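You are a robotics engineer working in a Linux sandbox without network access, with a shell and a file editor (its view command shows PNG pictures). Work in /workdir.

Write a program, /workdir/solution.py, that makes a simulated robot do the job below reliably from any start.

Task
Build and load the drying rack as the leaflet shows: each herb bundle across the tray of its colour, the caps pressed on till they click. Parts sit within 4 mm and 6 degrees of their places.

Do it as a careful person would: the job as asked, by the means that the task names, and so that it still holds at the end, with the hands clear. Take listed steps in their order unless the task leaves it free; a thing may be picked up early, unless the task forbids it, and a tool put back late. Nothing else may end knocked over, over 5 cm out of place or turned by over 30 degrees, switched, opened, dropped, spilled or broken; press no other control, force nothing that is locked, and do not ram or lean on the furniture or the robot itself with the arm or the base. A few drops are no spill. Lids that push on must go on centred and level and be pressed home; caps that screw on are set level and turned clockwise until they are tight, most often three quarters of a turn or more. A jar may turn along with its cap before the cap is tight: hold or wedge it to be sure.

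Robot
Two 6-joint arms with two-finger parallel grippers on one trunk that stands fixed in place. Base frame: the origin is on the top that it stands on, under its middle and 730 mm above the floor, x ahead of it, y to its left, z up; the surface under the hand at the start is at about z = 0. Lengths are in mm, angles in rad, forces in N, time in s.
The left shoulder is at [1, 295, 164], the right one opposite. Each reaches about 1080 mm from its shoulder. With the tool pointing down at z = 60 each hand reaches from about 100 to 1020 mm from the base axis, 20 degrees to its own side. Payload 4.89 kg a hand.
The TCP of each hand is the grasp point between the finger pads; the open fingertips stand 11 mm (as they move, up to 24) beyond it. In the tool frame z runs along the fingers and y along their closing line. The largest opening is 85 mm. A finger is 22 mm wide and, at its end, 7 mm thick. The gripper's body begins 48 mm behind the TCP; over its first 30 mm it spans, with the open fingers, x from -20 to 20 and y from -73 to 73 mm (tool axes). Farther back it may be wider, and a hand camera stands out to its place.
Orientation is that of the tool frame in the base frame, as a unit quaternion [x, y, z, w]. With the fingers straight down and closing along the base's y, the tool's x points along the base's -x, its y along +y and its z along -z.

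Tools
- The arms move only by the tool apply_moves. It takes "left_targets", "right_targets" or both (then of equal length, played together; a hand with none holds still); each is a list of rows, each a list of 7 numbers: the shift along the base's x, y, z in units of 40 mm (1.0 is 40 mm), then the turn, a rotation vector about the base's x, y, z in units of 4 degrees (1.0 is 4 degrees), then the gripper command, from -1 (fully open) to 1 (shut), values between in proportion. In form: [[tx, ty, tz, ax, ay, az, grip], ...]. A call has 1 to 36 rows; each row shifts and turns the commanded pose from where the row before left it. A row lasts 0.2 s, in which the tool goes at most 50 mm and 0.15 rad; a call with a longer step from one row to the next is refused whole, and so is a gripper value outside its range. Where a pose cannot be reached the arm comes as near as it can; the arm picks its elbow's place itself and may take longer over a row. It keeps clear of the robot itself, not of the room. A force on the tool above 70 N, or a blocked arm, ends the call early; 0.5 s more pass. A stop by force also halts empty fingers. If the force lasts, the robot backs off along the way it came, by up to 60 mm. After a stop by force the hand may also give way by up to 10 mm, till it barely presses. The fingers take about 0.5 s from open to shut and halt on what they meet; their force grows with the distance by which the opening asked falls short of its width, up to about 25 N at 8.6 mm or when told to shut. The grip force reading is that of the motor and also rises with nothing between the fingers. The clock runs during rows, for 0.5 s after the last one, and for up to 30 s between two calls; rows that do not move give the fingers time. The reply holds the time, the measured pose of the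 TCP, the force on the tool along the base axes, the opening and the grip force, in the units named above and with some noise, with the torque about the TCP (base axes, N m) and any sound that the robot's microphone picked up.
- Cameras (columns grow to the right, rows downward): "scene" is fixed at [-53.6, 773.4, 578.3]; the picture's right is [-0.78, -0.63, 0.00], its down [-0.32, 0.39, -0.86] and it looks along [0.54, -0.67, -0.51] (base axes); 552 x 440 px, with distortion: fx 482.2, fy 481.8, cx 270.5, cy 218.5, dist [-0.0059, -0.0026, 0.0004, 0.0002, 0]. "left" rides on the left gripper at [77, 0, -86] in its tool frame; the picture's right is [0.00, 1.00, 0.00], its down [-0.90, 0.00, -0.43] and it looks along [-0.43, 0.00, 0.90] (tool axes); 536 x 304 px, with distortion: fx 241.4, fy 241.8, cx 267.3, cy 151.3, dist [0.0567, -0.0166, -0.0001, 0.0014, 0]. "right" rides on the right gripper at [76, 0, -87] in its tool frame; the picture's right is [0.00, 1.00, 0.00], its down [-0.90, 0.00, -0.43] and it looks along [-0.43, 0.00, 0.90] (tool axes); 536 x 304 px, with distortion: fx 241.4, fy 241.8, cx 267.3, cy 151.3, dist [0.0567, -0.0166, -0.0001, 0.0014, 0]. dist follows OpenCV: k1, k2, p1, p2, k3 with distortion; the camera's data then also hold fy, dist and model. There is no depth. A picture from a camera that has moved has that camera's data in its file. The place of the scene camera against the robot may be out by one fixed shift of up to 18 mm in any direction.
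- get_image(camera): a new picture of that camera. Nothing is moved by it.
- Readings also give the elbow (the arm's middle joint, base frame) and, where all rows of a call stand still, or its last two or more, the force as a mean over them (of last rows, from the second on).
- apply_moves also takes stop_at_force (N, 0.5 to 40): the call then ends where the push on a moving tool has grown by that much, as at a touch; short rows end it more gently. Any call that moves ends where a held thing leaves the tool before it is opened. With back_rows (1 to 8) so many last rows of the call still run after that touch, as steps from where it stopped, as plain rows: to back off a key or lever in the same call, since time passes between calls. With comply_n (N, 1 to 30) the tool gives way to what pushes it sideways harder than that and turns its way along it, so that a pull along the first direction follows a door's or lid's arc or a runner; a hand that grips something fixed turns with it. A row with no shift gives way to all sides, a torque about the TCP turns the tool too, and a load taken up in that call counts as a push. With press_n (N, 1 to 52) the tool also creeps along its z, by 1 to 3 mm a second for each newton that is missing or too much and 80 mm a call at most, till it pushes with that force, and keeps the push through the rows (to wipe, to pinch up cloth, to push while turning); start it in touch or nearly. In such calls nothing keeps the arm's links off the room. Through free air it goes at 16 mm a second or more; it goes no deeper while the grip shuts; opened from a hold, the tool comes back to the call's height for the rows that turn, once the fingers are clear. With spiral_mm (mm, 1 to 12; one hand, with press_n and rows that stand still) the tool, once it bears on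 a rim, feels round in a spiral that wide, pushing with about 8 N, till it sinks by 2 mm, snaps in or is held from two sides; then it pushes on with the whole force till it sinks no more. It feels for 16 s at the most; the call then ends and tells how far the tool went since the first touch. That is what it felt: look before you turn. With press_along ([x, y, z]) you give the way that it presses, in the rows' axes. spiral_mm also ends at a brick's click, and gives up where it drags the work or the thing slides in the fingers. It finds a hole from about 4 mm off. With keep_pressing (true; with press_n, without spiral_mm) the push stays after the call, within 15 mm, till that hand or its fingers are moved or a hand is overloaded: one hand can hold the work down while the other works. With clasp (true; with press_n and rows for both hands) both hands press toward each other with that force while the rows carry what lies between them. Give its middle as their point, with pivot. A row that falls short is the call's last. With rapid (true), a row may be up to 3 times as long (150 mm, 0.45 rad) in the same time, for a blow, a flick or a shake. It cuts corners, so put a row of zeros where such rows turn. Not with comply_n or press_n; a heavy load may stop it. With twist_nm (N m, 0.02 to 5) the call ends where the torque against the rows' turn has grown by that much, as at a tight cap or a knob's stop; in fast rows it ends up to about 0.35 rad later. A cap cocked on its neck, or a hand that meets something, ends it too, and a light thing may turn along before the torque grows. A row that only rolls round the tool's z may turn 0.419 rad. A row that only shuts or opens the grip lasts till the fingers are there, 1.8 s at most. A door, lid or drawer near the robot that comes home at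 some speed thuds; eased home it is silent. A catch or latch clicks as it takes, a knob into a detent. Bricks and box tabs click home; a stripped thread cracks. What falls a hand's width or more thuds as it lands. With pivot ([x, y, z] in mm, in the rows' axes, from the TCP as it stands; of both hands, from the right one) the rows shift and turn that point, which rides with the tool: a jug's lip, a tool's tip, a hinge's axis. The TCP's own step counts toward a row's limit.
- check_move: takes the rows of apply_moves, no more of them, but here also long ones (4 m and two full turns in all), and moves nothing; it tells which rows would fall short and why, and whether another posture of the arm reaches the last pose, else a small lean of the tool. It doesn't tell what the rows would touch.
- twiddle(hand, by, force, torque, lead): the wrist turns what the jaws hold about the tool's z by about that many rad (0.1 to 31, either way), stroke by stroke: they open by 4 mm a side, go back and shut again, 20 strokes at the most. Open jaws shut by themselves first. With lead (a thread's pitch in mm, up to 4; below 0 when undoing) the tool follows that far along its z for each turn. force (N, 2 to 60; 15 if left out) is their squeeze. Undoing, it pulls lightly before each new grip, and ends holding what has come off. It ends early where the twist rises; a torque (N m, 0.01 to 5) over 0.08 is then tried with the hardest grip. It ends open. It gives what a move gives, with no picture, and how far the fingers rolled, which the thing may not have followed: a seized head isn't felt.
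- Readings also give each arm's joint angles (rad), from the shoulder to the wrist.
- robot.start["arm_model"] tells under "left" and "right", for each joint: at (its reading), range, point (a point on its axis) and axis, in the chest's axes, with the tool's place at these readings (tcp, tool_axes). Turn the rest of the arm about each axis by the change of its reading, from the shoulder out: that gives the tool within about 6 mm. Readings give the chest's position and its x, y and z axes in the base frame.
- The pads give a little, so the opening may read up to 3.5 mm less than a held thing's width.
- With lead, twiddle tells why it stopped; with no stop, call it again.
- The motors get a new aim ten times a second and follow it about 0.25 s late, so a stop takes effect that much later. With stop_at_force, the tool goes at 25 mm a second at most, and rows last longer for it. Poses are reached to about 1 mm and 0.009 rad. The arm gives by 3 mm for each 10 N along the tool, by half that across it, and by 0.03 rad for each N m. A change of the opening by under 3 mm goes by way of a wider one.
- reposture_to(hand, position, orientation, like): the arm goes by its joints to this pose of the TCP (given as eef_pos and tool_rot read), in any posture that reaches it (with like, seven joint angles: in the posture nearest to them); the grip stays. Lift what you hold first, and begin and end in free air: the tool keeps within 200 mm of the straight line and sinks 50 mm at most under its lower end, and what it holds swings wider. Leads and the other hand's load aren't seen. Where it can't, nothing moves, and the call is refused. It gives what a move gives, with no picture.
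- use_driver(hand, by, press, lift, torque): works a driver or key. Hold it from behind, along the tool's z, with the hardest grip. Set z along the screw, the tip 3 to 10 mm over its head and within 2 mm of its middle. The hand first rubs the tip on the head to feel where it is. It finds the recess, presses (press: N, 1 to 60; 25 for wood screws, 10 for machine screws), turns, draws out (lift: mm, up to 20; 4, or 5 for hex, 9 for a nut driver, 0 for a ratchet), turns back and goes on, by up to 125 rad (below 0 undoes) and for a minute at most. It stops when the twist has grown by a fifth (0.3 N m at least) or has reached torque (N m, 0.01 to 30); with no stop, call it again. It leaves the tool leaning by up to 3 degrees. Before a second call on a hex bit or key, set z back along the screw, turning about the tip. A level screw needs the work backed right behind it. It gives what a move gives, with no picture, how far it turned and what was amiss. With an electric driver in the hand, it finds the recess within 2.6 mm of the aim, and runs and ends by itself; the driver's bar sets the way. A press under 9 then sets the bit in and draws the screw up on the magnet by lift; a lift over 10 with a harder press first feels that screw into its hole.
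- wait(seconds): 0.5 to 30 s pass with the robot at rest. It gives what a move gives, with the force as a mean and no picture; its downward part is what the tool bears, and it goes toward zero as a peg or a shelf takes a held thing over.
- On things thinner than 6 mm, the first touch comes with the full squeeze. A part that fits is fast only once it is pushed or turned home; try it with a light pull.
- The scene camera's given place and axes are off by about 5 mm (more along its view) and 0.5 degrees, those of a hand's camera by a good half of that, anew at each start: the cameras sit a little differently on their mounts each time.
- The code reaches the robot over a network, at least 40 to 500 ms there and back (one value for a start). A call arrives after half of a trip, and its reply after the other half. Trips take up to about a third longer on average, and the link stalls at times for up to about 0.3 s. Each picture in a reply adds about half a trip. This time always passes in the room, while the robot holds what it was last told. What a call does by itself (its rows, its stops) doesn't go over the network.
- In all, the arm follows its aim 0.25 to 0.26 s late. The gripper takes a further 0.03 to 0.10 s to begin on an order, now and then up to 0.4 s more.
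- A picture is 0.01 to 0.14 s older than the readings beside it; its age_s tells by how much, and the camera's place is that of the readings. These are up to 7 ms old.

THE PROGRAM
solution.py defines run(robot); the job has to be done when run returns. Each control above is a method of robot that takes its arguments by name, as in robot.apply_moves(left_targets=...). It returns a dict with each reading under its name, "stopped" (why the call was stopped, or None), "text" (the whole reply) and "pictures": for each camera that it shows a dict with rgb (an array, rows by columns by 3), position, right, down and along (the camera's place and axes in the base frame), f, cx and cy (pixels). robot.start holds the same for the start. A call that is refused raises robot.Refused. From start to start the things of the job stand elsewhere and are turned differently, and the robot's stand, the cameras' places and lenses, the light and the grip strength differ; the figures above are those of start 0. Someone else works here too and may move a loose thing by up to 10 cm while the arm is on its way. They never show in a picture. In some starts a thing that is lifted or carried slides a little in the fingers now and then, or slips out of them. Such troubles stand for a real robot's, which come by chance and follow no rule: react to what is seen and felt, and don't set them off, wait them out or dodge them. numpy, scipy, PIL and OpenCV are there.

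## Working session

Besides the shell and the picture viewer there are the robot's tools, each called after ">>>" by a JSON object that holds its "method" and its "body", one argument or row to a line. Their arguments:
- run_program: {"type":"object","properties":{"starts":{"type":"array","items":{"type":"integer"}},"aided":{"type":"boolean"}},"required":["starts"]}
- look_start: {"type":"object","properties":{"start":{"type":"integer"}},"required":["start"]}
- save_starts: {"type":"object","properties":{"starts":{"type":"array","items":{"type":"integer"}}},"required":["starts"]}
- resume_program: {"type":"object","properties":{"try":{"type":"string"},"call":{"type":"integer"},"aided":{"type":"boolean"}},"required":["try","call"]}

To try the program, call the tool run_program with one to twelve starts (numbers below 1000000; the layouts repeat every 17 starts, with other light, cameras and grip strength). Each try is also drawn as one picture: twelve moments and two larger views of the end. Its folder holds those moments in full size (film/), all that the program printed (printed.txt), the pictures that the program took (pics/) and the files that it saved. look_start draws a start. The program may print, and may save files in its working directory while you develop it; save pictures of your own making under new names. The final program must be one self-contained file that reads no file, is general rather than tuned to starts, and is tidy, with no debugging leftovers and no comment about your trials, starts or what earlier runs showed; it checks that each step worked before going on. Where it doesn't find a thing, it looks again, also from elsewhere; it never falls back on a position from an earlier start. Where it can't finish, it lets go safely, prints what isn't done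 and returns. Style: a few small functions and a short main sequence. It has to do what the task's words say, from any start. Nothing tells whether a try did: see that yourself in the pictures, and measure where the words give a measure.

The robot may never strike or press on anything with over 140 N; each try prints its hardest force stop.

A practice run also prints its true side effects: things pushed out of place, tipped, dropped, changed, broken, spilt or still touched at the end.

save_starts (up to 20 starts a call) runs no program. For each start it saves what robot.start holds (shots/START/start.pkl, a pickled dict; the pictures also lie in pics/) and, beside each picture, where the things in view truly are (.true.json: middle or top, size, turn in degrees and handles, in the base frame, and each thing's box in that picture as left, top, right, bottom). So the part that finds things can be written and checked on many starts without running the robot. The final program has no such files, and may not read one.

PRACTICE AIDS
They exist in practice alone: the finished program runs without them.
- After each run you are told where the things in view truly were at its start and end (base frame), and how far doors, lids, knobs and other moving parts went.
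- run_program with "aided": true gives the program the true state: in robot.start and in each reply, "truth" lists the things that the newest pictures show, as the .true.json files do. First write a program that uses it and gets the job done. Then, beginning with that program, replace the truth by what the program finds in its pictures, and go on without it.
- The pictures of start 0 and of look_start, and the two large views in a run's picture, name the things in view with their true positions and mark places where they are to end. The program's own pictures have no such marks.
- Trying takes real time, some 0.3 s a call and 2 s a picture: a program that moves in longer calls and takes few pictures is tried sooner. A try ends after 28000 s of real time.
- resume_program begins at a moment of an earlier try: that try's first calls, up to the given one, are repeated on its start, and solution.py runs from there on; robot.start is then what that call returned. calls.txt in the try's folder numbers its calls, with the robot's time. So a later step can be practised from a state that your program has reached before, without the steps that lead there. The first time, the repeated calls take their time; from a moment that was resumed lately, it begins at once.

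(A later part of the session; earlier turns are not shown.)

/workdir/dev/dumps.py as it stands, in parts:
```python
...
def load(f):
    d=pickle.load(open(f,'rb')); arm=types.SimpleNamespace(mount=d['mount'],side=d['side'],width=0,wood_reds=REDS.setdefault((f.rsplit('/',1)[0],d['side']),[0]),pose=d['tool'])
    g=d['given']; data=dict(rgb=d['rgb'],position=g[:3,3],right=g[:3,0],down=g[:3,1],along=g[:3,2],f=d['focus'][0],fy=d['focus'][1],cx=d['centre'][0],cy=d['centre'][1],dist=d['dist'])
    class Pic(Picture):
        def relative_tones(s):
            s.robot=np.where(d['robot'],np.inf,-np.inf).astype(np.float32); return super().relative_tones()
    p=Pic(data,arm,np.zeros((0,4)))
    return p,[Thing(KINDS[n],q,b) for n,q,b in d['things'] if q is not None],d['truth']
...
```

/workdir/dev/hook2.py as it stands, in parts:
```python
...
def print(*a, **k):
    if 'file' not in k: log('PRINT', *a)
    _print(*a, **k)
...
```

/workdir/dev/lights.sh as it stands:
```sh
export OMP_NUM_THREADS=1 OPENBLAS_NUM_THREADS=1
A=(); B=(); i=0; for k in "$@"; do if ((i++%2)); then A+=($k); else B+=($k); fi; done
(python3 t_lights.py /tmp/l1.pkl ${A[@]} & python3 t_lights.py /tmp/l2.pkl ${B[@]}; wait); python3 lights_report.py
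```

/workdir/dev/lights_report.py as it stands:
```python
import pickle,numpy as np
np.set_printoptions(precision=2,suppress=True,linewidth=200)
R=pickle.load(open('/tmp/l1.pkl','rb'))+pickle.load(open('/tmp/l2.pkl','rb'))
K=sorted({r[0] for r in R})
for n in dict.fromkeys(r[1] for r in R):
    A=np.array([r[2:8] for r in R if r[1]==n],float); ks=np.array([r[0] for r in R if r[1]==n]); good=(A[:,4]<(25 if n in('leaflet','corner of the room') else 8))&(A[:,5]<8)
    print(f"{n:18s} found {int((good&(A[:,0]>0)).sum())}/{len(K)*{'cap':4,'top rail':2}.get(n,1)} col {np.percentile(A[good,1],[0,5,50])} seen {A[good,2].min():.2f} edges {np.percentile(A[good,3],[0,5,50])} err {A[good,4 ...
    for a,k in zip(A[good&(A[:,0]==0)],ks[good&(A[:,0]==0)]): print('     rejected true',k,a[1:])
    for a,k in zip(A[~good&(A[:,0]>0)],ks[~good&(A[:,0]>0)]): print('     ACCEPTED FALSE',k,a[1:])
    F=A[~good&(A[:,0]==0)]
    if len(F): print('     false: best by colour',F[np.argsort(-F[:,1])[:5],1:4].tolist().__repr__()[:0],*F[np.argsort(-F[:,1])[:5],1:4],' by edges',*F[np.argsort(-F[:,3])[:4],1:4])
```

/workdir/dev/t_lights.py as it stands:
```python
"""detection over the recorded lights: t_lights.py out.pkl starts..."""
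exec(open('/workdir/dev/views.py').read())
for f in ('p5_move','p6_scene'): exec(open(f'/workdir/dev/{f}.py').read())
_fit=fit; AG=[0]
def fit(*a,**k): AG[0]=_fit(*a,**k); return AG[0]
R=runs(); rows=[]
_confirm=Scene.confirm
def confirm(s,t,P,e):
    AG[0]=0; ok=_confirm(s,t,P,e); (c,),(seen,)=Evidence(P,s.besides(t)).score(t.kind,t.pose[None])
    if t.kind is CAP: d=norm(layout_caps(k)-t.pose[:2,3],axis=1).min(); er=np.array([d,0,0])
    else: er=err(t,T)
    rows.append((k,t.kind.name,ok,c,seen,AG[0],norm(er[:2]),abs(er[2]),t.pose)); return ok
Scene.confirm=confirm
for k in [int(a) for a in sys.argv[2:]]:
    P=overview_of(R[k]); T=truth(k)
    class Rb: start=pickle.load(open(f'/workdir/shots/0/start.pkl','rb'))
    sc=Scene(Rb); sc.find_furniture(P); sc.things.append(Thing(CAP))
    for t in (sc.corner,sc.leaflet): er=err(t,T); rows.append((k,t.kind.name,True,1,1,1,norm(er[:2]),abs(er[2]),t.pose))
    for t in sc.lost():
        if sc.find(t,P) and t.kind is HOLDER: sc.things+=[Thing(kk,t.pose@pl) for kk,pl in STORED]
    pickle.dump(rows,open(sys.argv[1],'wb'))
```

>>> {"method": "run_program", "body": {
  "starts": [900,901,902,903,904,905,906,907,908,909,910,911],
  "aided": true
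}}

```text
start 900: the program ran to its end; ended at 41 s after 30 calls; force stops 0; side effects: none; picture: runs/024_start900/film.png
truly, at the start (base frame, mm): rack foot middle [427.0, -24.0, 16.0], turned 91.0 degrees; ladder side middle [438.0, 187.0, 121.0], turned -90.0 degrees; top rail middle [514.0, 349.0, 6.0], turned 150.0 degrees; ladder side middle [438.0, 123.0, 121.0], turned -90.0 degrees; top rail middle [346.0, 373.0, 6.0], turned -48.0 degrees; green drying tray middle [241.0, -221.0, 12.0], turned 26.0 degrees; mint bundle middle [479.0, -368.0, 9.0], turned -89.0 degrees; yellow drying tray middle [280.0, 202.0, 12.0], turned -93.0 degrees; chamomile bundle middle [461.0, -228.0, 9.0], turned 106.0 degrees; red drying tray middle [203.0, -437.0, 12.0], turned 74.0 degrees; rose bundle middle [382.0, -240.0, 9.0], turned -85.0 degrees; purple drying tray middle [208.0, 1.0, 12.0], turned -80.0 degrees; lavender bundle middle [384.0, -457.0, 9.0], turned -72.0 degrees; drying sign middle [438.0, 253.0, 54.0], turned 0.0 degrees; dowel cap middle [407.0, -376.0, 9.0], turned -91.0 degrees; dowel cap middle [310.0, -444.0, 9.0], turned 73.0 degrees
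truly, at the end (base frame, mm): rack foot middle [427.0, -24.0, 16.0], turned 91.0 degrees; ladder side middle [438.0, 187.0, 121.0], turned -90.0 degrees; top rail middle [514.0, 349.0, 6.0], turned 150.0 degrees; ladder side middle [438.0, 123.0, 121.0], turned -90.0 degrees; top rail middle [346.0, 373.0, 6.0], turned -48.0 degrees; green drying tray middle [241.0, -221.0, 12.0], turned 26.0 degrees; mint bundle middle [479.0, -368.0, 9.0], turned -89.0 degrees; yellow drying tray middle [280.0, 202.0, 12.0], turned -93.0 degrees; chamomile bundle middle [461.0, -228.0, 9.0], turned 106.0 degrees; red drying tray middle [203.0, -437.0, 12.0], turned 74.0 degrees; rose bundle middle [382.0, -240.0, 9.0], turned -85.0 degrees; purple drying tray middle [208.0, 1.0, 12.0], turned -80.0 degrees; lavender bundle middle [384.0, -457.0, 9.0], turned -72.0 degrees; drying sign middle [438.0, 253.0, 54.0], turned 0.0 degrees; dowel cap middle [407.0, -376.0, 9.0], turned -91.0 degrees; dowel cap middle [310.0, -444.0, 9.0], turned 73.0 degrees

start 901: the program ran to its end; ended at 45 s after 30 calls; force stops 0; side effects: none; picture: runs/024_start901/film.png
truly, at the start (base frame, mm): rack foot middle [437.0, -48.0, 16.0], turned 75.0 degrees; ladder side middle [438.0, 187.0, 121.0], turned -90.0 degrees; top rail middle [377.0, 424.0, 6.0], turned -94.0 degrees; ladder side middle [438.0, 123.0, 121.0], turned -90.0 degrees; top rail middle [619.0, 372.0, 6.0], turned -136.0 degrees; green drying tray middle [256.0, -213.0, 12.0], turned -171.0 degrees; mint bundle middle [454.0, -323.0, 9.0], turned 164.0 degrees; yellow drying tray middle [250.0, 349.0, 12.0], turned -171.0 degrees; chamomile bundle middle [628.0, -336.0, 9.0], turned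 23.0 degrees; red drying tray middle [258.0, -484.0, 12.0], turned 48.0 degrees; rose bundle middle [410.0, -223.0, 9.0], turned 111.0 degrees; purple drying tray middle [197.0, -36.0, 12.0], turned -158.0 degrees; lavender bundle middle [565.0, -459.0, 9.0], turned -166.0 degrees; drying sign middle [438.0, 253.0, 54.0], turned 0.0 degrees; dowel cap middle [479.0, -263.0, 9.0], turned -155.0 degrees; dowel cap middle [326.0, -99.0, 9.0], turned -72.0 degrees
truly, at the end (base frame, mm): rack foot middle [437.0, -48.0, 16.0], turned 75.0 degrees; ladder side middle [438.0, 187.0, 121.0], turned -90.0 degrees; top rail middle [377.0, 424.0, 6.0], turned -94.0 degrees; ladder side middle [438.0, 123.0, 121.0], turned -90.0 degrees; top rail middle [619.0, 372.0, 6.0], turned -136.0 degrees; green drying tray middle [256.0, -213.0, 12.0], turned -171.0 degrees; mint bundle middle [454.0, -323.0, 9.0], turned 164.0 degrees; yellow drying tray middle [250.0, 349.0, 12.0], turned -171.0 degrees; chamomile bundle middle [628.0, -336.0, 9.0], turned 23.0 degrees; red drying tray middle [258.0, -484.0, 12.0], turned 48.0 degrees; rose bundle middle [410.0, -223.0, 9.0], turned 111.0 degrees; purple drying tray middle [197.0, -36.0, 12.0], turned -158.0 degrees; lavender bundle middle [565.0, -459.0, 9.0], turned -166.0 degrees; drying sign middle [438.0, 253.0, 54.0], turned 0.0 degrees; dowel cap middle [479.0, -263.0, 9.0], turned -155.0 degrees; dowel cap middle [326.0, -99.0, 9.0], turned -72.0 degrees

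start 902: the program ran to its end; ended at 47 s after 30 calls; force stops 0; side effects: none; picture: runs/024_start902/film.png
truly, at the start (base frame, mm): rack foot middle [374.0, -103.0, 16.0], turned -74.0 degrees; ladder side middle [438.0, 137.0, 121.0], turned -90.0 degrees; top rail middle [398.0, 321.0, 6.0], turned 82.0 degrees; ladder side middle [438.0, 73.0, 121.0], turned -90.0 degrees; top rail middle [545.0, 297.0, 6.0], turned 162.0 degrees; green drying tray middle [213.0, -250.0, 12.0], turned -90.0 degrees; mint bundle middle [445.0, -451.0, 9.0], turned -103.0 degrees; yellow drying tray middle [234.0, 214.0, 12.0], turned 57.0 degrees; chamomile bundle middle [481.0, -308.0, 9.0], turned -108.0 degrees; red drying tray middle [232.0, -484.0, 12.0], turned 14.0 degrees; rose bundle middle [325.0, -311.0, 9.0], turned 94.0 degrees; lavender bundle middle [560.0, -558.0, 9.0], turned -64.0 degrees; drying sign middle [438.0, 203.0, 54.0], turned 0.0 degrees; dowel cap middle [529.0, -465.0, 9.0], turned 122.0 degrees; dowel cap middle [362.0, -463.0, 9.0], turned -136.0 degrees; dowel cap middle [499.0, -100.0, 9.0], turned -28.0 degrees
truly, at the end (base frame, mm): rack foot middle [374.0, -103.0, 16.0], turned -74.0 degrees; ladder side middle [438.0, 137.0, 121.0], turned -90.0 degrees; top rail middle [398.0, 321.0, 6.0], turned 82.0 degrees; ladder side middle [438.0, 73.0, 121.0], turned -90.0 degrees; top rail middle [545.0, 297.0, 6.0], turned 162.0 degrees; green drying tray middle [213.0, -250.0, 12.0], turned -90.0 degrees; mint bundle middle [445.0, -451.0, 9.0], turned -103.0 degrees; yellow drying tray middle [234.0, 214.0, 12.0], turned 57.0 degrees; chamomile bundle middle [481.0, -308.0, 9.0], turned -108.0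 degrees; red drying tray middle [232.0, -484.0, 12.0], turned 14.0 degrees; rose bundle middle [325.0, -311.0, 9.0], turned 94.0 degrees; purple drying tray middle [173.0, -4.0, 12.0], turned -138.0 degrees; lavender bundle middle [560.0, -558.0, 9.0], turned -64.0 degrees; drying sign middle [438.0, 203.0, 54.0], turned 0.0 degrees; dowel cap middle [529.0, -465.0, 9.0], turned 122.0 degrees; dowel cap middle [362.0, -463.0, 9.0], turned -136.0 degrees

start 903: the program ran to its end; ended at 57 s after 30 calls; force stops 0; side effects: none; picture: runs/024_start903/film.png
truly, at the start (base frame, mm): rack foot middle [384.0, 33.0, 16.0], turned -95.0 degrees; ladder side middle [438.0, 237.0, 121.0], turned -90.0 degrees; top rail middle [390.0, 415.0, 6.0], turned -93.0 degrees; ladder side middle [438.0, 173.0, 121.0], turned -90.0 degrees; top rail middle [516.0, 466.0, 6.0], turned 89.0 degrees; green drying tray middle [214.0, -151.0, 12.0], turned -95.0 degrees; mint bundle middle [449.0, -484.0, 9.0], turned 170.0 degrees; yellow drying tray middle [238.0, 270.0, 12.0], turned 48.0 degrees; chamomile bundle middle [471.0, -173.0, 9.0], turned -97.0 degrees; red drying tray middle [226.0, -378.0, 12.0], turned 85.0 degrees; rose bundle middle [410.0, -386.0, 9.0], turned -100.0 degrees; purple drying tray middle [172.0, 44.0, 12.0], turned 115.0 degrees; lavender bundle middle [398.0, -205.0, 9.0], turned -70.0 degrees; drying sign middle [438.0, 303.0, 54.0], turned 0.0 degrees; dowel cap middle [681.0, -262.0, 9.0], turned -32.0 degrees; dowel cap middle [526.0, -183.0, 9.0], turned -54.0 degrees
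truly, at the end (base frame, mm): rack foot middle [384.0, 33.0, 16.0], turned -95.0 degrees; ladder side middle [438.0, 237.0, 121.0], turned -90.0 degrees; top rail middle [390.0, 415.0, 6.0], turned -93.0 degrees; ladder side middle [438.0, 173.0, 121.0], turned -90.0 degrees; green drying tray middle [214.0, -151.0, 12.0], turned -95.0 degrees; mint bundle middle [449.0, -484.0, 9.0], turned 170.0 degrees; yellow drying tray middle [238.0, 270.0, 12.0], turned 48.0 degrees; chamomile bundle middle [471.0, -173.0, 9.0], turned -97.0 degrees; red drying tray middle [226.0, -378.0, 12.0], turned 85.0 degrees; rose bundle middle [410.0, -386.0, 9.0], turned -100.0 degrees; purple drying tray middle [172.0, 44.0, 12.0], turned 115.0 degrees; lavender bundle middle [398.0, -205.0, 9.0], turned -70.0 degrees; drying sign middle [438.0, 303.0, 54.0], turned 0.0 degrees; dowel cap middle [681.0, -262.0, 9.0], turned -32.0 degrees; dowel cap middle [526.0, -183.0, 9.0], turned -54.0 degrees; dowel cap middle [532.0, -369.0, 9.0], turned 26.0 degrees

start 904: the program ran to its end; ended at 53 s after 30 calls; force stops 0; side effects: none; picture: runs/024_start904/film.png
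truly, at the start (base frame, mm): rack foot middle [305.0, 4.0, 16.0], turned 1.0 degrees; ladder side middle [438.0, 237.0, 121.0], turned -90.0 degrees; top rail middle [523.0, 410.0, 6.0], turned -87.0 degrees; ladder side middle [438.0, 173.0, 121.0], turned -90.0 degrees; top rail middle [418.0, 484.0, 6.0], turned -75.0 degrees; green drying tray middle [236.0, -190.0, 12.0], turned -102.0 degrees; mint bundle middle [629.0, -312.0, 9.0], turned -40.0 degrees; yellow drying tray middle [280.0, 414.0, 12.0], turned -90.0 degrees; chamomile bundle middle [478.0, -264.0, 9.0], turned 25.0 degrees; red drying tray middle [256.0, -404.0, 12.0], turned 69.0 degrees; rose bundle middle [470.0, 23.0, 9.0], turned -103.0 degrees; purple drying tray middle [108.0, 167.0, 12.0], turned -105.0 degrees; lavender bundle middle [443.0, -416.0, 9.0], turned 103.0 degrees; drying sign middle [438.0, 303.0, 54.0], turned 0.0 degrees; dowel cap middle [502.0, -85.0, 9.0], turned -156.0 degrees; dowel cap middle [581.0, -389.0, 9.0], turned -115.0 degrees
truly, at the end (base frame, mm): rack foot middle [305.0, 4.0, 16.0], turned 1.0 degrees; ladder side middle [438.0, 237.0, 121.0], turned -90.0 degrees; ladder side middle [438.0, 173.0, 121.0], turned -90.0 degrees; top rail middle [418.0, 484.0, 6.0], turned -75.0 degrees; green drying tray middle [236.0, -190.0, 12.0], turned -102.0 degrees; mint bundle middle [629.0, -312.0, 9.0], turned -40.0 degrees; yellow drying tray middle [280.0, 414.0, 12.0], turned -90.0 degrees; chamomile bundle middle [478.0, -264.0, 9.0], turned 25.0 degrees; red drying tray middle [256.0, -404.0, 12.0], turned 69.0 degrees; rose bundle middle [470.0, 23.0, 9.0], turned -103.0 degrees; purple drying tray middle [108.0, 167.0, 12.0], turned -105.0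 degrees; lavender bundle middle [443.0, -416.0, 9.0], turned 103.0 degrees; drying sign middle [438.0, 303.0, 54.0], turned 0.0 degrees; dowel cap middle [502.0, -85.0, 9.0], turned -156.0 degrees; dowel cap middle [581.0, -389.0, 9.0], turned -115.0 degrees; dowel cap middle [388.0, -255.0, 9.0], turned -45.0 degrees

start 905: the program ran to its end; ended at 45 s after 30 calls; force stops 0; side effects: none; picture: runs/024_start905/film.png
truly, at the start (base frame, mm): rack foot middle [397.0, 29.0, 16.0], turned -87.0 degrees; ladder side middle [438.0, 237.0, 121.0], turned -90.0 degrees; top rail middle [489.0, 348.0, 6.0], turned 4.0 degrees; ladder side middle [438.0, 173.0, 121.0], turned -90.0 degrees; top rail middle [473.0, 454.0, 6.0], turned -134.0 degrees; green drying tray middle [148.0, -208.0, 12.0], turned 41.0 degrees; mint bundle middle [537.0, -257.0, 9.0], turned -176.0 degrees; yellow drying tray middle [275.0, 438.0, 12.0], turned 134.0 degrees; chamomile bundle middle [479.0, -160.0, 9.0], turned -100.0 degrees; red drying tray middle [215.0, -426.0, 12.0], turned 132.0 degrees; rose bundle middle [224.0, -65.0, 9.0], turned -12.0 degrees; purple drying tray middle [169.0, 157.0, 12.0], turned -43.0 degrees; lavender bundle middle [323.0, -181.0, 9.0], turned 80.0 degrees; drying sign middle [438.0, 303.0, 54.0], turned 0.0 degrees; dowel cap middle [613.0, -284.0, 9.0], turned -6.0 degrees; dowel cap middle [518.0, -351.0, 9.0], turned 50.0 degrees
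truly, at the end (base frame, mm): rack foot middle [397.0, 29.0, 16.0], turned -87.0 degrees; ladder side middle [438.0, 237.0, 121.0], turned -90.0 degrees; top rail middle [489.0, 348.0, 6.0], turned 4.0 degrees; ladder side middle [438.0, 173.0, 121.0], turned -90.0 degrees; top rail middle [473.0, 454.0, 6.0], turned -134.0 degrees; green drying tray middle [148.0, -208.0, 12.0], turned 41.0 degrees; mint bundle middle [537.0, -257.0, 9.0], turned -176.0 degrees; yellow drying tray middle [275.0, 438.0, 12.0], turned 134.0 degrees; chamomile bundle middle [479.0, -160.0, 9.0], turned -100.0 degrees; red drying tray middle [215.0, -426.0, 12.0], turned 132.0 degrees; rose bundle middle [224.0, -65.0, 9.0], turned -12.0 degrees; purple drying tray middle [169.0, 157.0, 12.0], turned -43.0 degrees; lavender bundle middle [323.0, -181.0, 9.0], turned 80.0 degrees; drying sign middle [438.0, 303.0, 54.0], turned 0.0 degrees; dowel cap middle [613.0, -284.0, 9.0], turned -6.0 degrees; dowel cap middle [518.0, -351.0, 9.0], turned 50.0 degrees

start 906: the program ran to its end; ended at 54 s after 30 calls; force stops 0; side effects: none; picture: runs/024_start906/film.png
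truly, at the start (base frame, mm): rack foot middle [432.0, -99.0, 16.0], turned -96.0 degrees; ladder side middle [438.0, 137.0, 121.0], turned -90.0 degrees; top rail middle [583.0, 249.0, 6.0], turned 130.0 degrees; ladder side middle [438.0, 73.0, 121.0], turned -90.0 degrees; top rail middle [400.0, 382.0, 6.0], turned 97.0 degrees; green drying tray middle [248.0, -292.0, 12.0], turned -76.0 degrees; mint bundle middle [396.0, -435.0, 9.0], turned -87.0 degrees; yellow drying tray middle [279.0, 232.0, 12.0], turned 10.0 degrees; chamomile bundle middle [469.0, -271.0, 9.0], turned 8.0 degrees; red drying tray middle [242.0, -497.0, 12.0], turned 161.0 degrees; rose bundle middle [368.0, -290.0, 9.0], turned -86.0 degrees; purple drying tray middle [169.0, -48.0, 12.0], turned -23.0 degrees; lavender bundle middle [512.0, -425.0, 9.0], turned -157.0 degrees; drying sign middle [438.0, 203.0, 54.0], turned 0.0 degrees; dowel cap middle [626.0, -499.0, 9.0], turned -80.0 degrees; dowel cap middle [686.0, -345.0, 9.0], turned -48.0 degrees
truly, at the end (base frame, mm): rack foot middle [432.0, -99.0, 16.0], turned -96.0 degrees; ladder side middle [438.0, 137.0, 121.0], turned -90.0 degrees; ladder side middle [438.0, 73.0, 121.0], turned -90.0 degrees; top rail middle [400.0, 382.0, 6.0], turned 97.0 degrees; green drying tray middle [248.0, -292.0, 12.0], turned -76.0 degrees; mint bundle middle [396.0, -435.0, 9.0], turned -87.0 degrees; yellow drying tray middle [279.0, 232.0, 12.0], turned 10.0 degrees; chamomile bundle middle [469.0, -271.0, 9.0], turned 8.0 degrees; red drying tray middle [242.0, -497.0, 12.0], turned 161.0 degrees; rose bundle middle [368.0, -290.0, 9.0], turned -86.0 degrees; purple drying tray middle [169.0, -48.0, 12.0], turned -23.0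 degrees; lavender bundle middle [512.0, -425.0, 9.0], turned -157.0 degrees; drying sign middle [438.0, 203.0, 54.0], turned 0.0 degrees; dowel cap middle [626.0, -499.0, 9.0], turned -80.0 degrees; dowel cap middle [686.0, -345.0, 9.0], turned -48.0 degrees; dowel cap middle [565.0, -362.0, 9.0], turned 103.0 degrees

start 907: the program ran to its end; ended at 42 s after 30 calls; force stops 0; side effects: none; picture: runs/024_start907/film.png
truly, at the start (base frame, mm): rack foot middle [429.0, -95.0, 16.0], turned 85.0 degrees; ladder side middle [438.0, 137.0, 121.0], turned -90.0 degrees; top rail middle [424.0, 329.0, 6.0], turned -103.0 degrees; ladder side middle [438.0, 73.0, 121.0], turned -90.0 degrees; top rail middle [592.0, 357.0, 6.0], turned 103.0 degrees; green drying tray middle [166.0, -199.0, 12.0], turned 81.0 degrees; mint bundle middle [347.0, -324.0, 9.0], turned 94.0 degrees; yellow drying tray middle [251.0, 374.0, 12.0], turned 52.0 degrees; chamomile bundle middle [425.0, -426.0, 9.0], turned -172.0 degrees; red drying tray middle [204.0, -516.0, 12.0], turned -93.0 degrees; rose bundle middle [181.0, -361.0, 9.0], turned -5.0 degrees; purple drying tray middle [207.0, 49.0, 12.0], turned -139.0 degrees; lavender bundle middle [561.0, -538.0, 9.0], turned 74.0 degrees; drying sign middle [438.0, 203.0, 54.0], turned 0.0 degrees; dowel cap middle [299.0, -209.0, 9.0], turned -121.0 degrees; dowel cap middle [263.0, -367.0, 9.0], turned -7.0 degrees
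truly, at the end (base frame, mm): rack foot middle [429.0, -95.0, 16.0], turned 85.0 degrees; ladder side middle [438.0, 137.0, 121.0], turned -90.0 degrees; top rail middle [424.0, 329.0, 6.0], turned -103.0 degrees; ladder side middle [438.0, 73.0, 121.0], turned -90.0 degrees; top rail middle [592.0, 357.0, 6.0], turned 103.0 degrees; green drying tray middle [166.0, -199.0, 12.0], turned 81.0 degrees; mint bundle middle [347.0, -324.0, 9.0], turned 94.0 degrees; yellow drying tray middle [251.0, 374.0, 12.0], turned 52.0 degrees; chamomile bundle middle [425.0, -426.0, 9.0], turned -172.0 degrees; red drying tray middle [204.0, -516.0, 12.0], turned -93.0 degrees; rose bundle middle [181.0, -361.0, 9.0], turned -5.0 degrees; purple drying tray middle [207.0, 49.0, 12.0], turned -139.0 degrees; lavender bundle middle [561.0, -538.0, 9.0], turned 74.0 degrees; drying sign middle [438.0, 203.0, 54.0], turned 0.0 degrees; dowel cap middle [299.0, -209.0, 9.0], turned -121.0 degrees; dowel cap middle [263.0, -367.0, 9.0], turned -7.0 degrees

start 908: the program ran to its end; ended at 50 s after 30 calls; force stops 0; side effects: none; picture: runs/024_start908/film.png
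truly, at the start (base frame, mm): rack foot middle [415.0, 36.0, 16.0], turned -96.0 degrees; ladder side middle [438.0, 237.0, 121.0], turned -90.0 degrees; top rail middle [379.0, 385.0, 6.0], turned -93.0 degrees; ladder side middle [438.0, 173.0, 121.0], turned -90.0 degrees; top rail middle [596.0, 438.0, 6.0], turned -84.0 degrees; green drying tray middle [227.0, -256.0, 12.0], turned 159.0 degrees; mint bundle middle [373.0, -413.0, 9.0], turned 91.0 degrees; yellow drying tray middle [280.0, 380.0, 12.0], turned -98.0 degrees; chamomile bundle middle [243.0, 70.0, 9.0], turned -180.0 degrees; red drying tray middle [226.0, -467.0, 12.0], turned 78.0 degrees; rose bundle middle [406.0, -171.0, 9.0], turned -13.0 degrees; purple drying tray middle [201.0, 198.0, 12.0], turned -14.0 degrees; lavender bundle middle [479.0, -372.0, 9.0], turned 92.0 degrees; drying sign middle [438.0, 303.0, 54.0], turned 0.0 degrees; dowel cap middle [435.0, -234.0, 9.0], turned 62.0 degrees; dowel cap middle [268.0, -145.0, 9.0], turned -96.0 degrees
truly, at the end (base frame, mm): rack foot middle [415.0, 36.0, 16.0], turned -96.0 degrees; ladder side middle [438.0, 237.0, 121.0], turned -90.0 degrees; top rail middle [379.0, 385.0, 6.0], turned -93.0 degrees; ladder side middle [438.0, 173.0, 121.0], turned -90.0 degrees; green drying tray middle [227.0, -256.0, 12.0], turned 159.0 degrees; mint bundle middle [373.0, -413.0, 9.0], turned 91.0 degrees; yellow drying tray middle [280.0, 380.0, 12.0], turned -98.0 degrees; chamomile bundle middle [243.0, 70.0, 9.0], turned -180.0 degrees; red drying tray middle [226.0, -467.0, 12.0], turned 78.0 degrees; rose bundle middle [406.0, -171.0, 9.0], turned -13.0 degrees; purple drying tray middle [201.0, 198.0, 12.0], turned -14.0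 degrees; lavender bundle middle [479.0, -372.0, 9.0], turned 92.0 degrees; drying sign middle [438.0, 303.0, 54.0], turned 0.0 degrees; dowel cap middle [435.0, -234.0, 9.0], turned 62.0 degrees; dowel cap middle [268.0, -145.0, 9.0], turned -96.0 degrees; dowel cap middle [237.0, -4.0, 9.0], turned -47.0 degrees

start 909: the program ran to its end; ended at 51 s after 30 calls; force stops 0; side effects: none; picture: runs/024_start909/film.png
truly, at the start (base frame, mm): rack foot middle [393.0, 45.0, 16.0], turned 1.0 degrees; ladder side middle [438.0, 237.0, 121.0], turned -90.0 degrees; top rail middle [349.0, 402.0, 6.0], turned -95.0 degrees; ladder side middle [438.0, 173.0, 121.0], turned -90.0 degrees; top rail middle [493.0, 425.0, 6.0], turned 114.0 degrees; green drying tray middle [179.0, -28.0, 12.0], turned 107.0 degrees; mint bundle middle [348.0, -336.0, 9.0], turned -96.0 degrees; chamomile bundle middle [438.0, -188.0, 9.0], turned -111.0 degrees; red drying tray middle [209.0, -275.0, 12.0], turned -59.0 degrees; rose bundle middle [451.0, -71.0, 9.0], turned 32.0 degrees; purple drying tray middle [270.0, 207.0, 12.0], turned -91.0 degrees; lavender bundle middle [436.0, -333.0, 9.0], turned -78.0 degrees; drying sign middle [438.0, 303.0, 54.0], turned 0.0 degrees; dowel cap middle [657.0, -286.0, 9.0], turned -109.0 degrees; dowel cap middle [542.0, -341.0, 9.0], turned 168.0 degrees; dowel cap middle [463.0, -432.0, 9.0], turned 144.0 degrees
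truly, at the end (base frame, mm): rack foot middle [393.0, 45.0, 16.0], turned 1.0 degrees; ladder side middle [438.0, 237.0, 121.0], turned -90.0 degrees; top rail middle [349.0, 402.0, 6.0], turned -95.0 degrees; ladder side middle [438.0, 173.0, 121.0], turned -90.0 degrees; top rail middle [493.0, 425.0, 6.0], turned 114.0 degrees; green drying tray middle [179.0, -28.0, 12.0], turned 107.0 degrees; mint bundle middle [348.0, -336.0, 9.0], turned -96.0 degrees; yellow drying tray middle [216.0, 467.0, 12.0], turned -58.0 degrees; chamomile bundle middle [438.0, -188.0, 9.0], turned -111.0 degrees; red drying tray middle [209.0, -275.0, 12.0], turned -59.0 degrees; rose bundle middle [451.0, -71.0, 9.0], turned 32.0 degrees; purple drying tray middle [270.0, 207.0, 12.0], turned -91.0 degrees; lavender bundle middle [436.0, -333.0, 9.0], turned -78.0 degrees; drying sign middle [438.0, 303.0, 54.0], turned 0.0 degrees; dowel cap middle [657.0, -286.0, 9.0], turned -109.0 degrees; dowel cap middle [542.0, -341.0, 9.0], turned 168.0 degrees

start 910: the program ran to its end; ended at 44 s after 30 calls; force stops 0; side effects: none; picture: runs/024_start910/film.png
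truly, at the start (base frame, mm): rack foot middle [409.0, -70.0, 16.0], turned -95.0 degrees; ladder side middle [438.0, 137.0, 121.0], turned -90.0 degrees; top rail middle [340.0, 329.0, 6.0], turned -89.0 degrees; ladder side middle [438.0, 73.0, 121.0], turned -90.0 degrees; top rail middle [494.0, 345.0, 6.0], turned 25.0 degrees; green drying tray middle [201.0, -261.0, 12.0], turned 68.0 degrees; mint bundle middle [416.0, -436.0, 9.0], turned -131.0 degrees; yellow drying tray middle [197.0, 194.0, 12.0], turned 10.0 degrees; chamomile bundle middle [479.0, -322.0, 9.0], turned -58.0 degrees; rose bundle middle [370.0, -322.0, 9.0], turned -129.0 degrees; purple drying tray middle [196.0, -56.0, 12.0], turned 58.0 degrees; lavender bundle middle [581.0, -518.0, 9.0], turned 62.0 degrees; drying sign middle [438.0, 203.0, 54.0], turned 0.0 degrees; dowel cap middle [674.0, -371.0, 9.0], turned 176.0 degrees; dowel cap middle [385.0, -243.0, 9.0], turned -82.0 degrees; dowel cap middle [645.0, -253.0, 9.0], turned 119.0 degrees
truly, at the end (base frame, mm): rack foot middle [409.0, -70.0, 16.0], turned -95.0 degrees; ladder side middle [438.0, 137.0, 121.0], turned -90.0 degrees; top rail middle [340.0, 329.0, 6.0], turned -89.0 degrees; ladder side middle [438.0, 73.0, 121.0], turned -90.0 degrees; top rail middle [494.0, 345.0, 6.0], turned 25.0 degrees; green drying tray middle [201.0, -261.0, 12.0], turned 68.0 degrees; mint bundle middle [416.0, -436.0, 9.0], turned -131.0 degrees; yellow drying tray middle [197.0, 194.0, 12.0], turned 10.0 degrees; chamomile bundle middle [479.0, -322.0, 9.0], turned -58.0 degrees; red drying tray middle [274.0, -512.0, 12.0], turned -113.0 degrees; rose bundle middle [370.0, -322.0, 9.0], turned -129.0 degrees; purple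 drying tray middle [196.0, -56.0, 12.0], turned 58.0 degrees; lavender bundle middle [581.0, -518.0, 9.0], turned 62.0 degrees; drying sign middle [438.0, 203.0, 54.0], turned 0.0 degrees; dowel cap middle [674.0, -371.0, 9.0], turned 176.0 degrees; dowel cap middle [385.0, -243.0, 9.0], turned -82.0 degrees

start 911: the program ran to its end; ended at 55 s after 30 calls; force stops 0; side effects: none; picture: runs/024_start911/film.png
truly, at the start (base frame, mm): rack foot middle [335.0, 6.0, 16.0], turned -23.0 degrees; ladder side middle [438.0, 237.0, 121.0], turned -90.0 degrees; top rail middle [345.0, 447.0, 6.0], turned 175.0 degrees; ladder side middle [438.0, 173.0, 121.0], turned -90.0 degrees; top rail middle [592.0, 410.0, 6.0], turned 97.0 degrees; green drying tray middle [158.0, -218.0, 12.0], turned -93.0 degrees; mint bundle middle [448.0, -345.0, 9.0], turned -85.0 degrees; yellow drying tray middle [227.0, 344.0, 12.0], turned 178.0 degrees; chamomile bundle middle [473.0, -197.0, 9.0], turned 128.0 degrees; red drying tray middle [271.0, -474.0, 12.0], turned -91.0 degrees; rose bundle middle [584.0, -328.0, 9.0], turned 110.0 degrees; purple drying tray middle [228.0, 175.0, 12.0], turned 175.0 degrees; lavender bundle middle [312.0, -169.0, 9.0], turned -122.0 degrees; drying sign middle [438.0, 303.0, 54.0], turned 0.0 degrees; dowel cap middle [476.0, -78.0, 9.0], turned -163.0 degrees; dowel cap middle [480.0, 20.0, 9.0], turned 60.0 degrees
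truly, at the end (base frame, mm): rack foot middle [335.0, 6.0, 16.0], turned -23.0 degrees; ladder side middle [438.0, 237.0, 121.0], turned -90.0 degrees; top rail middle [345.0, 447.0, 6.0], turned 175.0 degrees; ladder side middle [438.0, 173.0, 121.0], turned -90.0 degrees; top rail middle [592.0, 410.0, 6.0], turned 97.0 degrees; green drying tray middle [158.0, -218.0, 12.0], turned -93.0 degrees; mint bundle middle [448.0, -345.0, 9.0], turned -85.0 degrees; yellow drying tray middle [227.0, 344.0, 12.0], turned 178.0 degrees; chamomile bundle middle [473.0, -197.0, 9.0], turned 128.0 degrees; red drying tray middle [271.0, -474.0, 12.0], turned -91.0 degrees; rose bundle middle [584.0, -328.0, 9.0], turned 110.0 degrees; purple drying tray middle [228.0, 175.0, 12.0], turned 175.0 degrees; lavender bundle middle [312.0, -169.0, 9.0], turned -122.0 degrees; drying sign middle [438.0, 303.0, 54.0], turned 0.0 degrees; dowel cap middle [476.0, -78.0, 9.0], turned -163.0 degrees; dowel cap middle [480.0, 20.0, 9.0], turned 60.0 degrees
```

```bash
cd /workdir/dev; sed -i "s/err(t,T); rows.append((k,t.kind.name,True,1,1,1,norm(er\[:2\]),abs(er\[2\]),t.pose))/err(t,T)*(t is sc.corner); rows.append((k,t.kind.name,True,1,1,1,norm(er[:2]),abs(er[2]),t.pose))/" t_lights.py; bash lights.sh $(seq 900 911) 30 43 45 34; python3 - <<'E'
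import pickle,numpy as np
R=pickle.load(open('/tmp/l1.pkl','rb'))+pickle.load(open('/tmp/l2.pkl','rb')); L=pickle.load(open('/tmp/L.pkl','rb'))
for k in sorted({r[0] for r in R}):
    p=next(r[8] for r in R if r[0]==k and r[1]=='leaflet'); q=[r[8] for r in L if r[0]%17==k%17 and r[1]=='leaflet']
    print(k,np.round([np.linalg.norm((p-x)[:2,3]) for x in q]),end='; ')
E
```

```text
corner of the room found 16/16 col [1. 1. 1.] seen 1.00 edges [1. 1. 1.] err 5.9 0.6 worst [901 903 905]
leaflet            found 16/16 col [1. 1. 1.] seen 1.00 edges [1. 1. 1.] err 0.0 0.0 worst [901 903 905]
green tray         found 16/16 col [0.79 0.8  0.82] seen 1.00 edges [0.18 0.19 0.25] err 2.5 0.8 worst [901 902 910]
yellow tray        found 16/16 col [0.62 0.68 0.79] seen 1.00 edges [0.2  0.21 0.36] err 1.9 0.6 worst [ 45  43 901]
red tray           found 16/16 col [0.67 0.67 0.76] seen 0.99 edges [0.18 0.18 0.23] err 2.6 0.8 worst [ 43  30 907]
purple tray        found 16/16 col [0.79 0.8  0.83] seen 1.00 edges [0.15 0.16 0.24] err 1.5 1.8 worst [904  34 905]
mint bundle        found 16/16 col [0.93 0.94 0.96] seen 1.00 edges [0. 0. 0.] err 5.1 1.3 worst [904 901 909]
chamomile bundle   found 16/16 col [0.68 0.75 0.83] seen 1.00 edges [0. 0. 0.] err 3.0 3.6 worst [ 34 901 910]
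rose bundle        found 16/16 col [0.62 0.63 0.69] seen 1.00 edges [0. 0. 0.] err 5.1 1.7 worst [904 907  30]
lavender bundle    found 16/16 col [0.66 0.69 0.75] seen 1.00 edges [0. 0. 0.] err 4.7 1.6 worst [ 45 904 907]
foot               found 16/16 col [0.49 0.58 0.8 ] seen 1.00 edges [0.55 0.57 0.67] err 2.6 0.8 worst [ 43 910 908]
top rail           found 32/32 col [0.81 0.85 0.95] seen 1.00 edges [0.51 0.57 0.77] err 1.4 0.5 worst [ 43 906  45]
holder             found 15/16 col [0.58 0.6  0.81] seen 0.88 edges [0.36 0.38 0.52] err 1.5 0.8 worst [ 43 910  34]
     ACCEPTED FALSE 908 [  0.7    0.69   0.38   0.85 179.41]
cap                found 64/64 col [0.39 0.64 0.83] seen 1.00 edges [0.66 0.7  0.81] err 3.1 0.0 worst [ 45 910 907]
     false: best by colour  [0.52 1.   0.35] [0.43 0.5  0.62] [0.42 1.   0.21] [0.41 0.5  0.6 ] [0.4  0.46 0.53]  by edges [0.03 0.17 0.64] [0.22 0.42 0.64] [0.03 0.29 0.63] [0.43 0.5  0.62]
30 [1. 1. 2.]; 34 [2. 1. 1.]; 43 [2. 0.]; 45 [2. 1. 3.]; 900 [4. 6.]; 901 [1. 3. 3.]; 902 [3. 2.]; 903 [4. 1.]; 904 [2. 1.]; 905 [1. 2. 2. 2.]; 906 [1. 3.]; 907 [3. 2. 1.]; 908 [1. 0.]; 909 [1. 2.]; 910 [1. 1.]; 911 [4. 1. 1.]; 
```

```bash
cd /workdir/dev; ls; wc -l p*.py; cat build.sh; cat lights.sh
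```

```text
K.txt
bak1
bak2
base0.py
build.sh
callpic.py
caps.pkl
caps.sh
cases.py
det.sh
drawdet.py
dumps.py
ends.py
exp1.py
exp2.py
exp3.py
exp4.py
exp5.py
exp_overview.py
hook.py
hook2.py
hook3.py
lay.py
lights.sh
lights_report.py
meas.py
mkres.sh
off.py
offplan.py
p1_geom.py
p2_parts.py
p3_vision.py
p4_body.py
p5_move.py
p6_scene.py
p7_hand.py
p8_job.py
plan.sh
replan.py
t_bal.py
t_bun.py
t_bun2.py
t_bun3.py
t_bun4.py
t_bun5.py
t_caps.py
t_close.py
t_cloud.py
t_detect.py
t_fall.py
t_fall2.py
t_fit.py
t_intray.py
t_lights.py
t_nudge.py
t_pal.py
t_reach.py
t_shift.py
t_tones.py
tones.sh
views.py
  133 p1_geom.py
  228 p2_parts.py
  340 p3_vision.py
   49 p4_body.py
  163 p5_move.py
  270 p6_scene.py
  229 p7_hand.py
  307 p8_job.py
 1719 total
#!/bin/bash
cd /workdir/dev
cat p[1-9]_*.py "$@" > ../solution.py
python3 -m py_compile ../solution.py && wc -l ../solution.py
export OMP_NUM_THREADS=1 OPENBLAS_NUM_THREADS=1
A=(); B=(); i=0; for k in "$@"; do if ((i++%2)); then A+=($k); else B+=($k); fi; done
(python3 t_lights.py /tmp/l1.pkl ${A[@]} & python3 t_lights.py /tmp/l2.pkl ${B[@]}; wait); python3 lights_report.py
```

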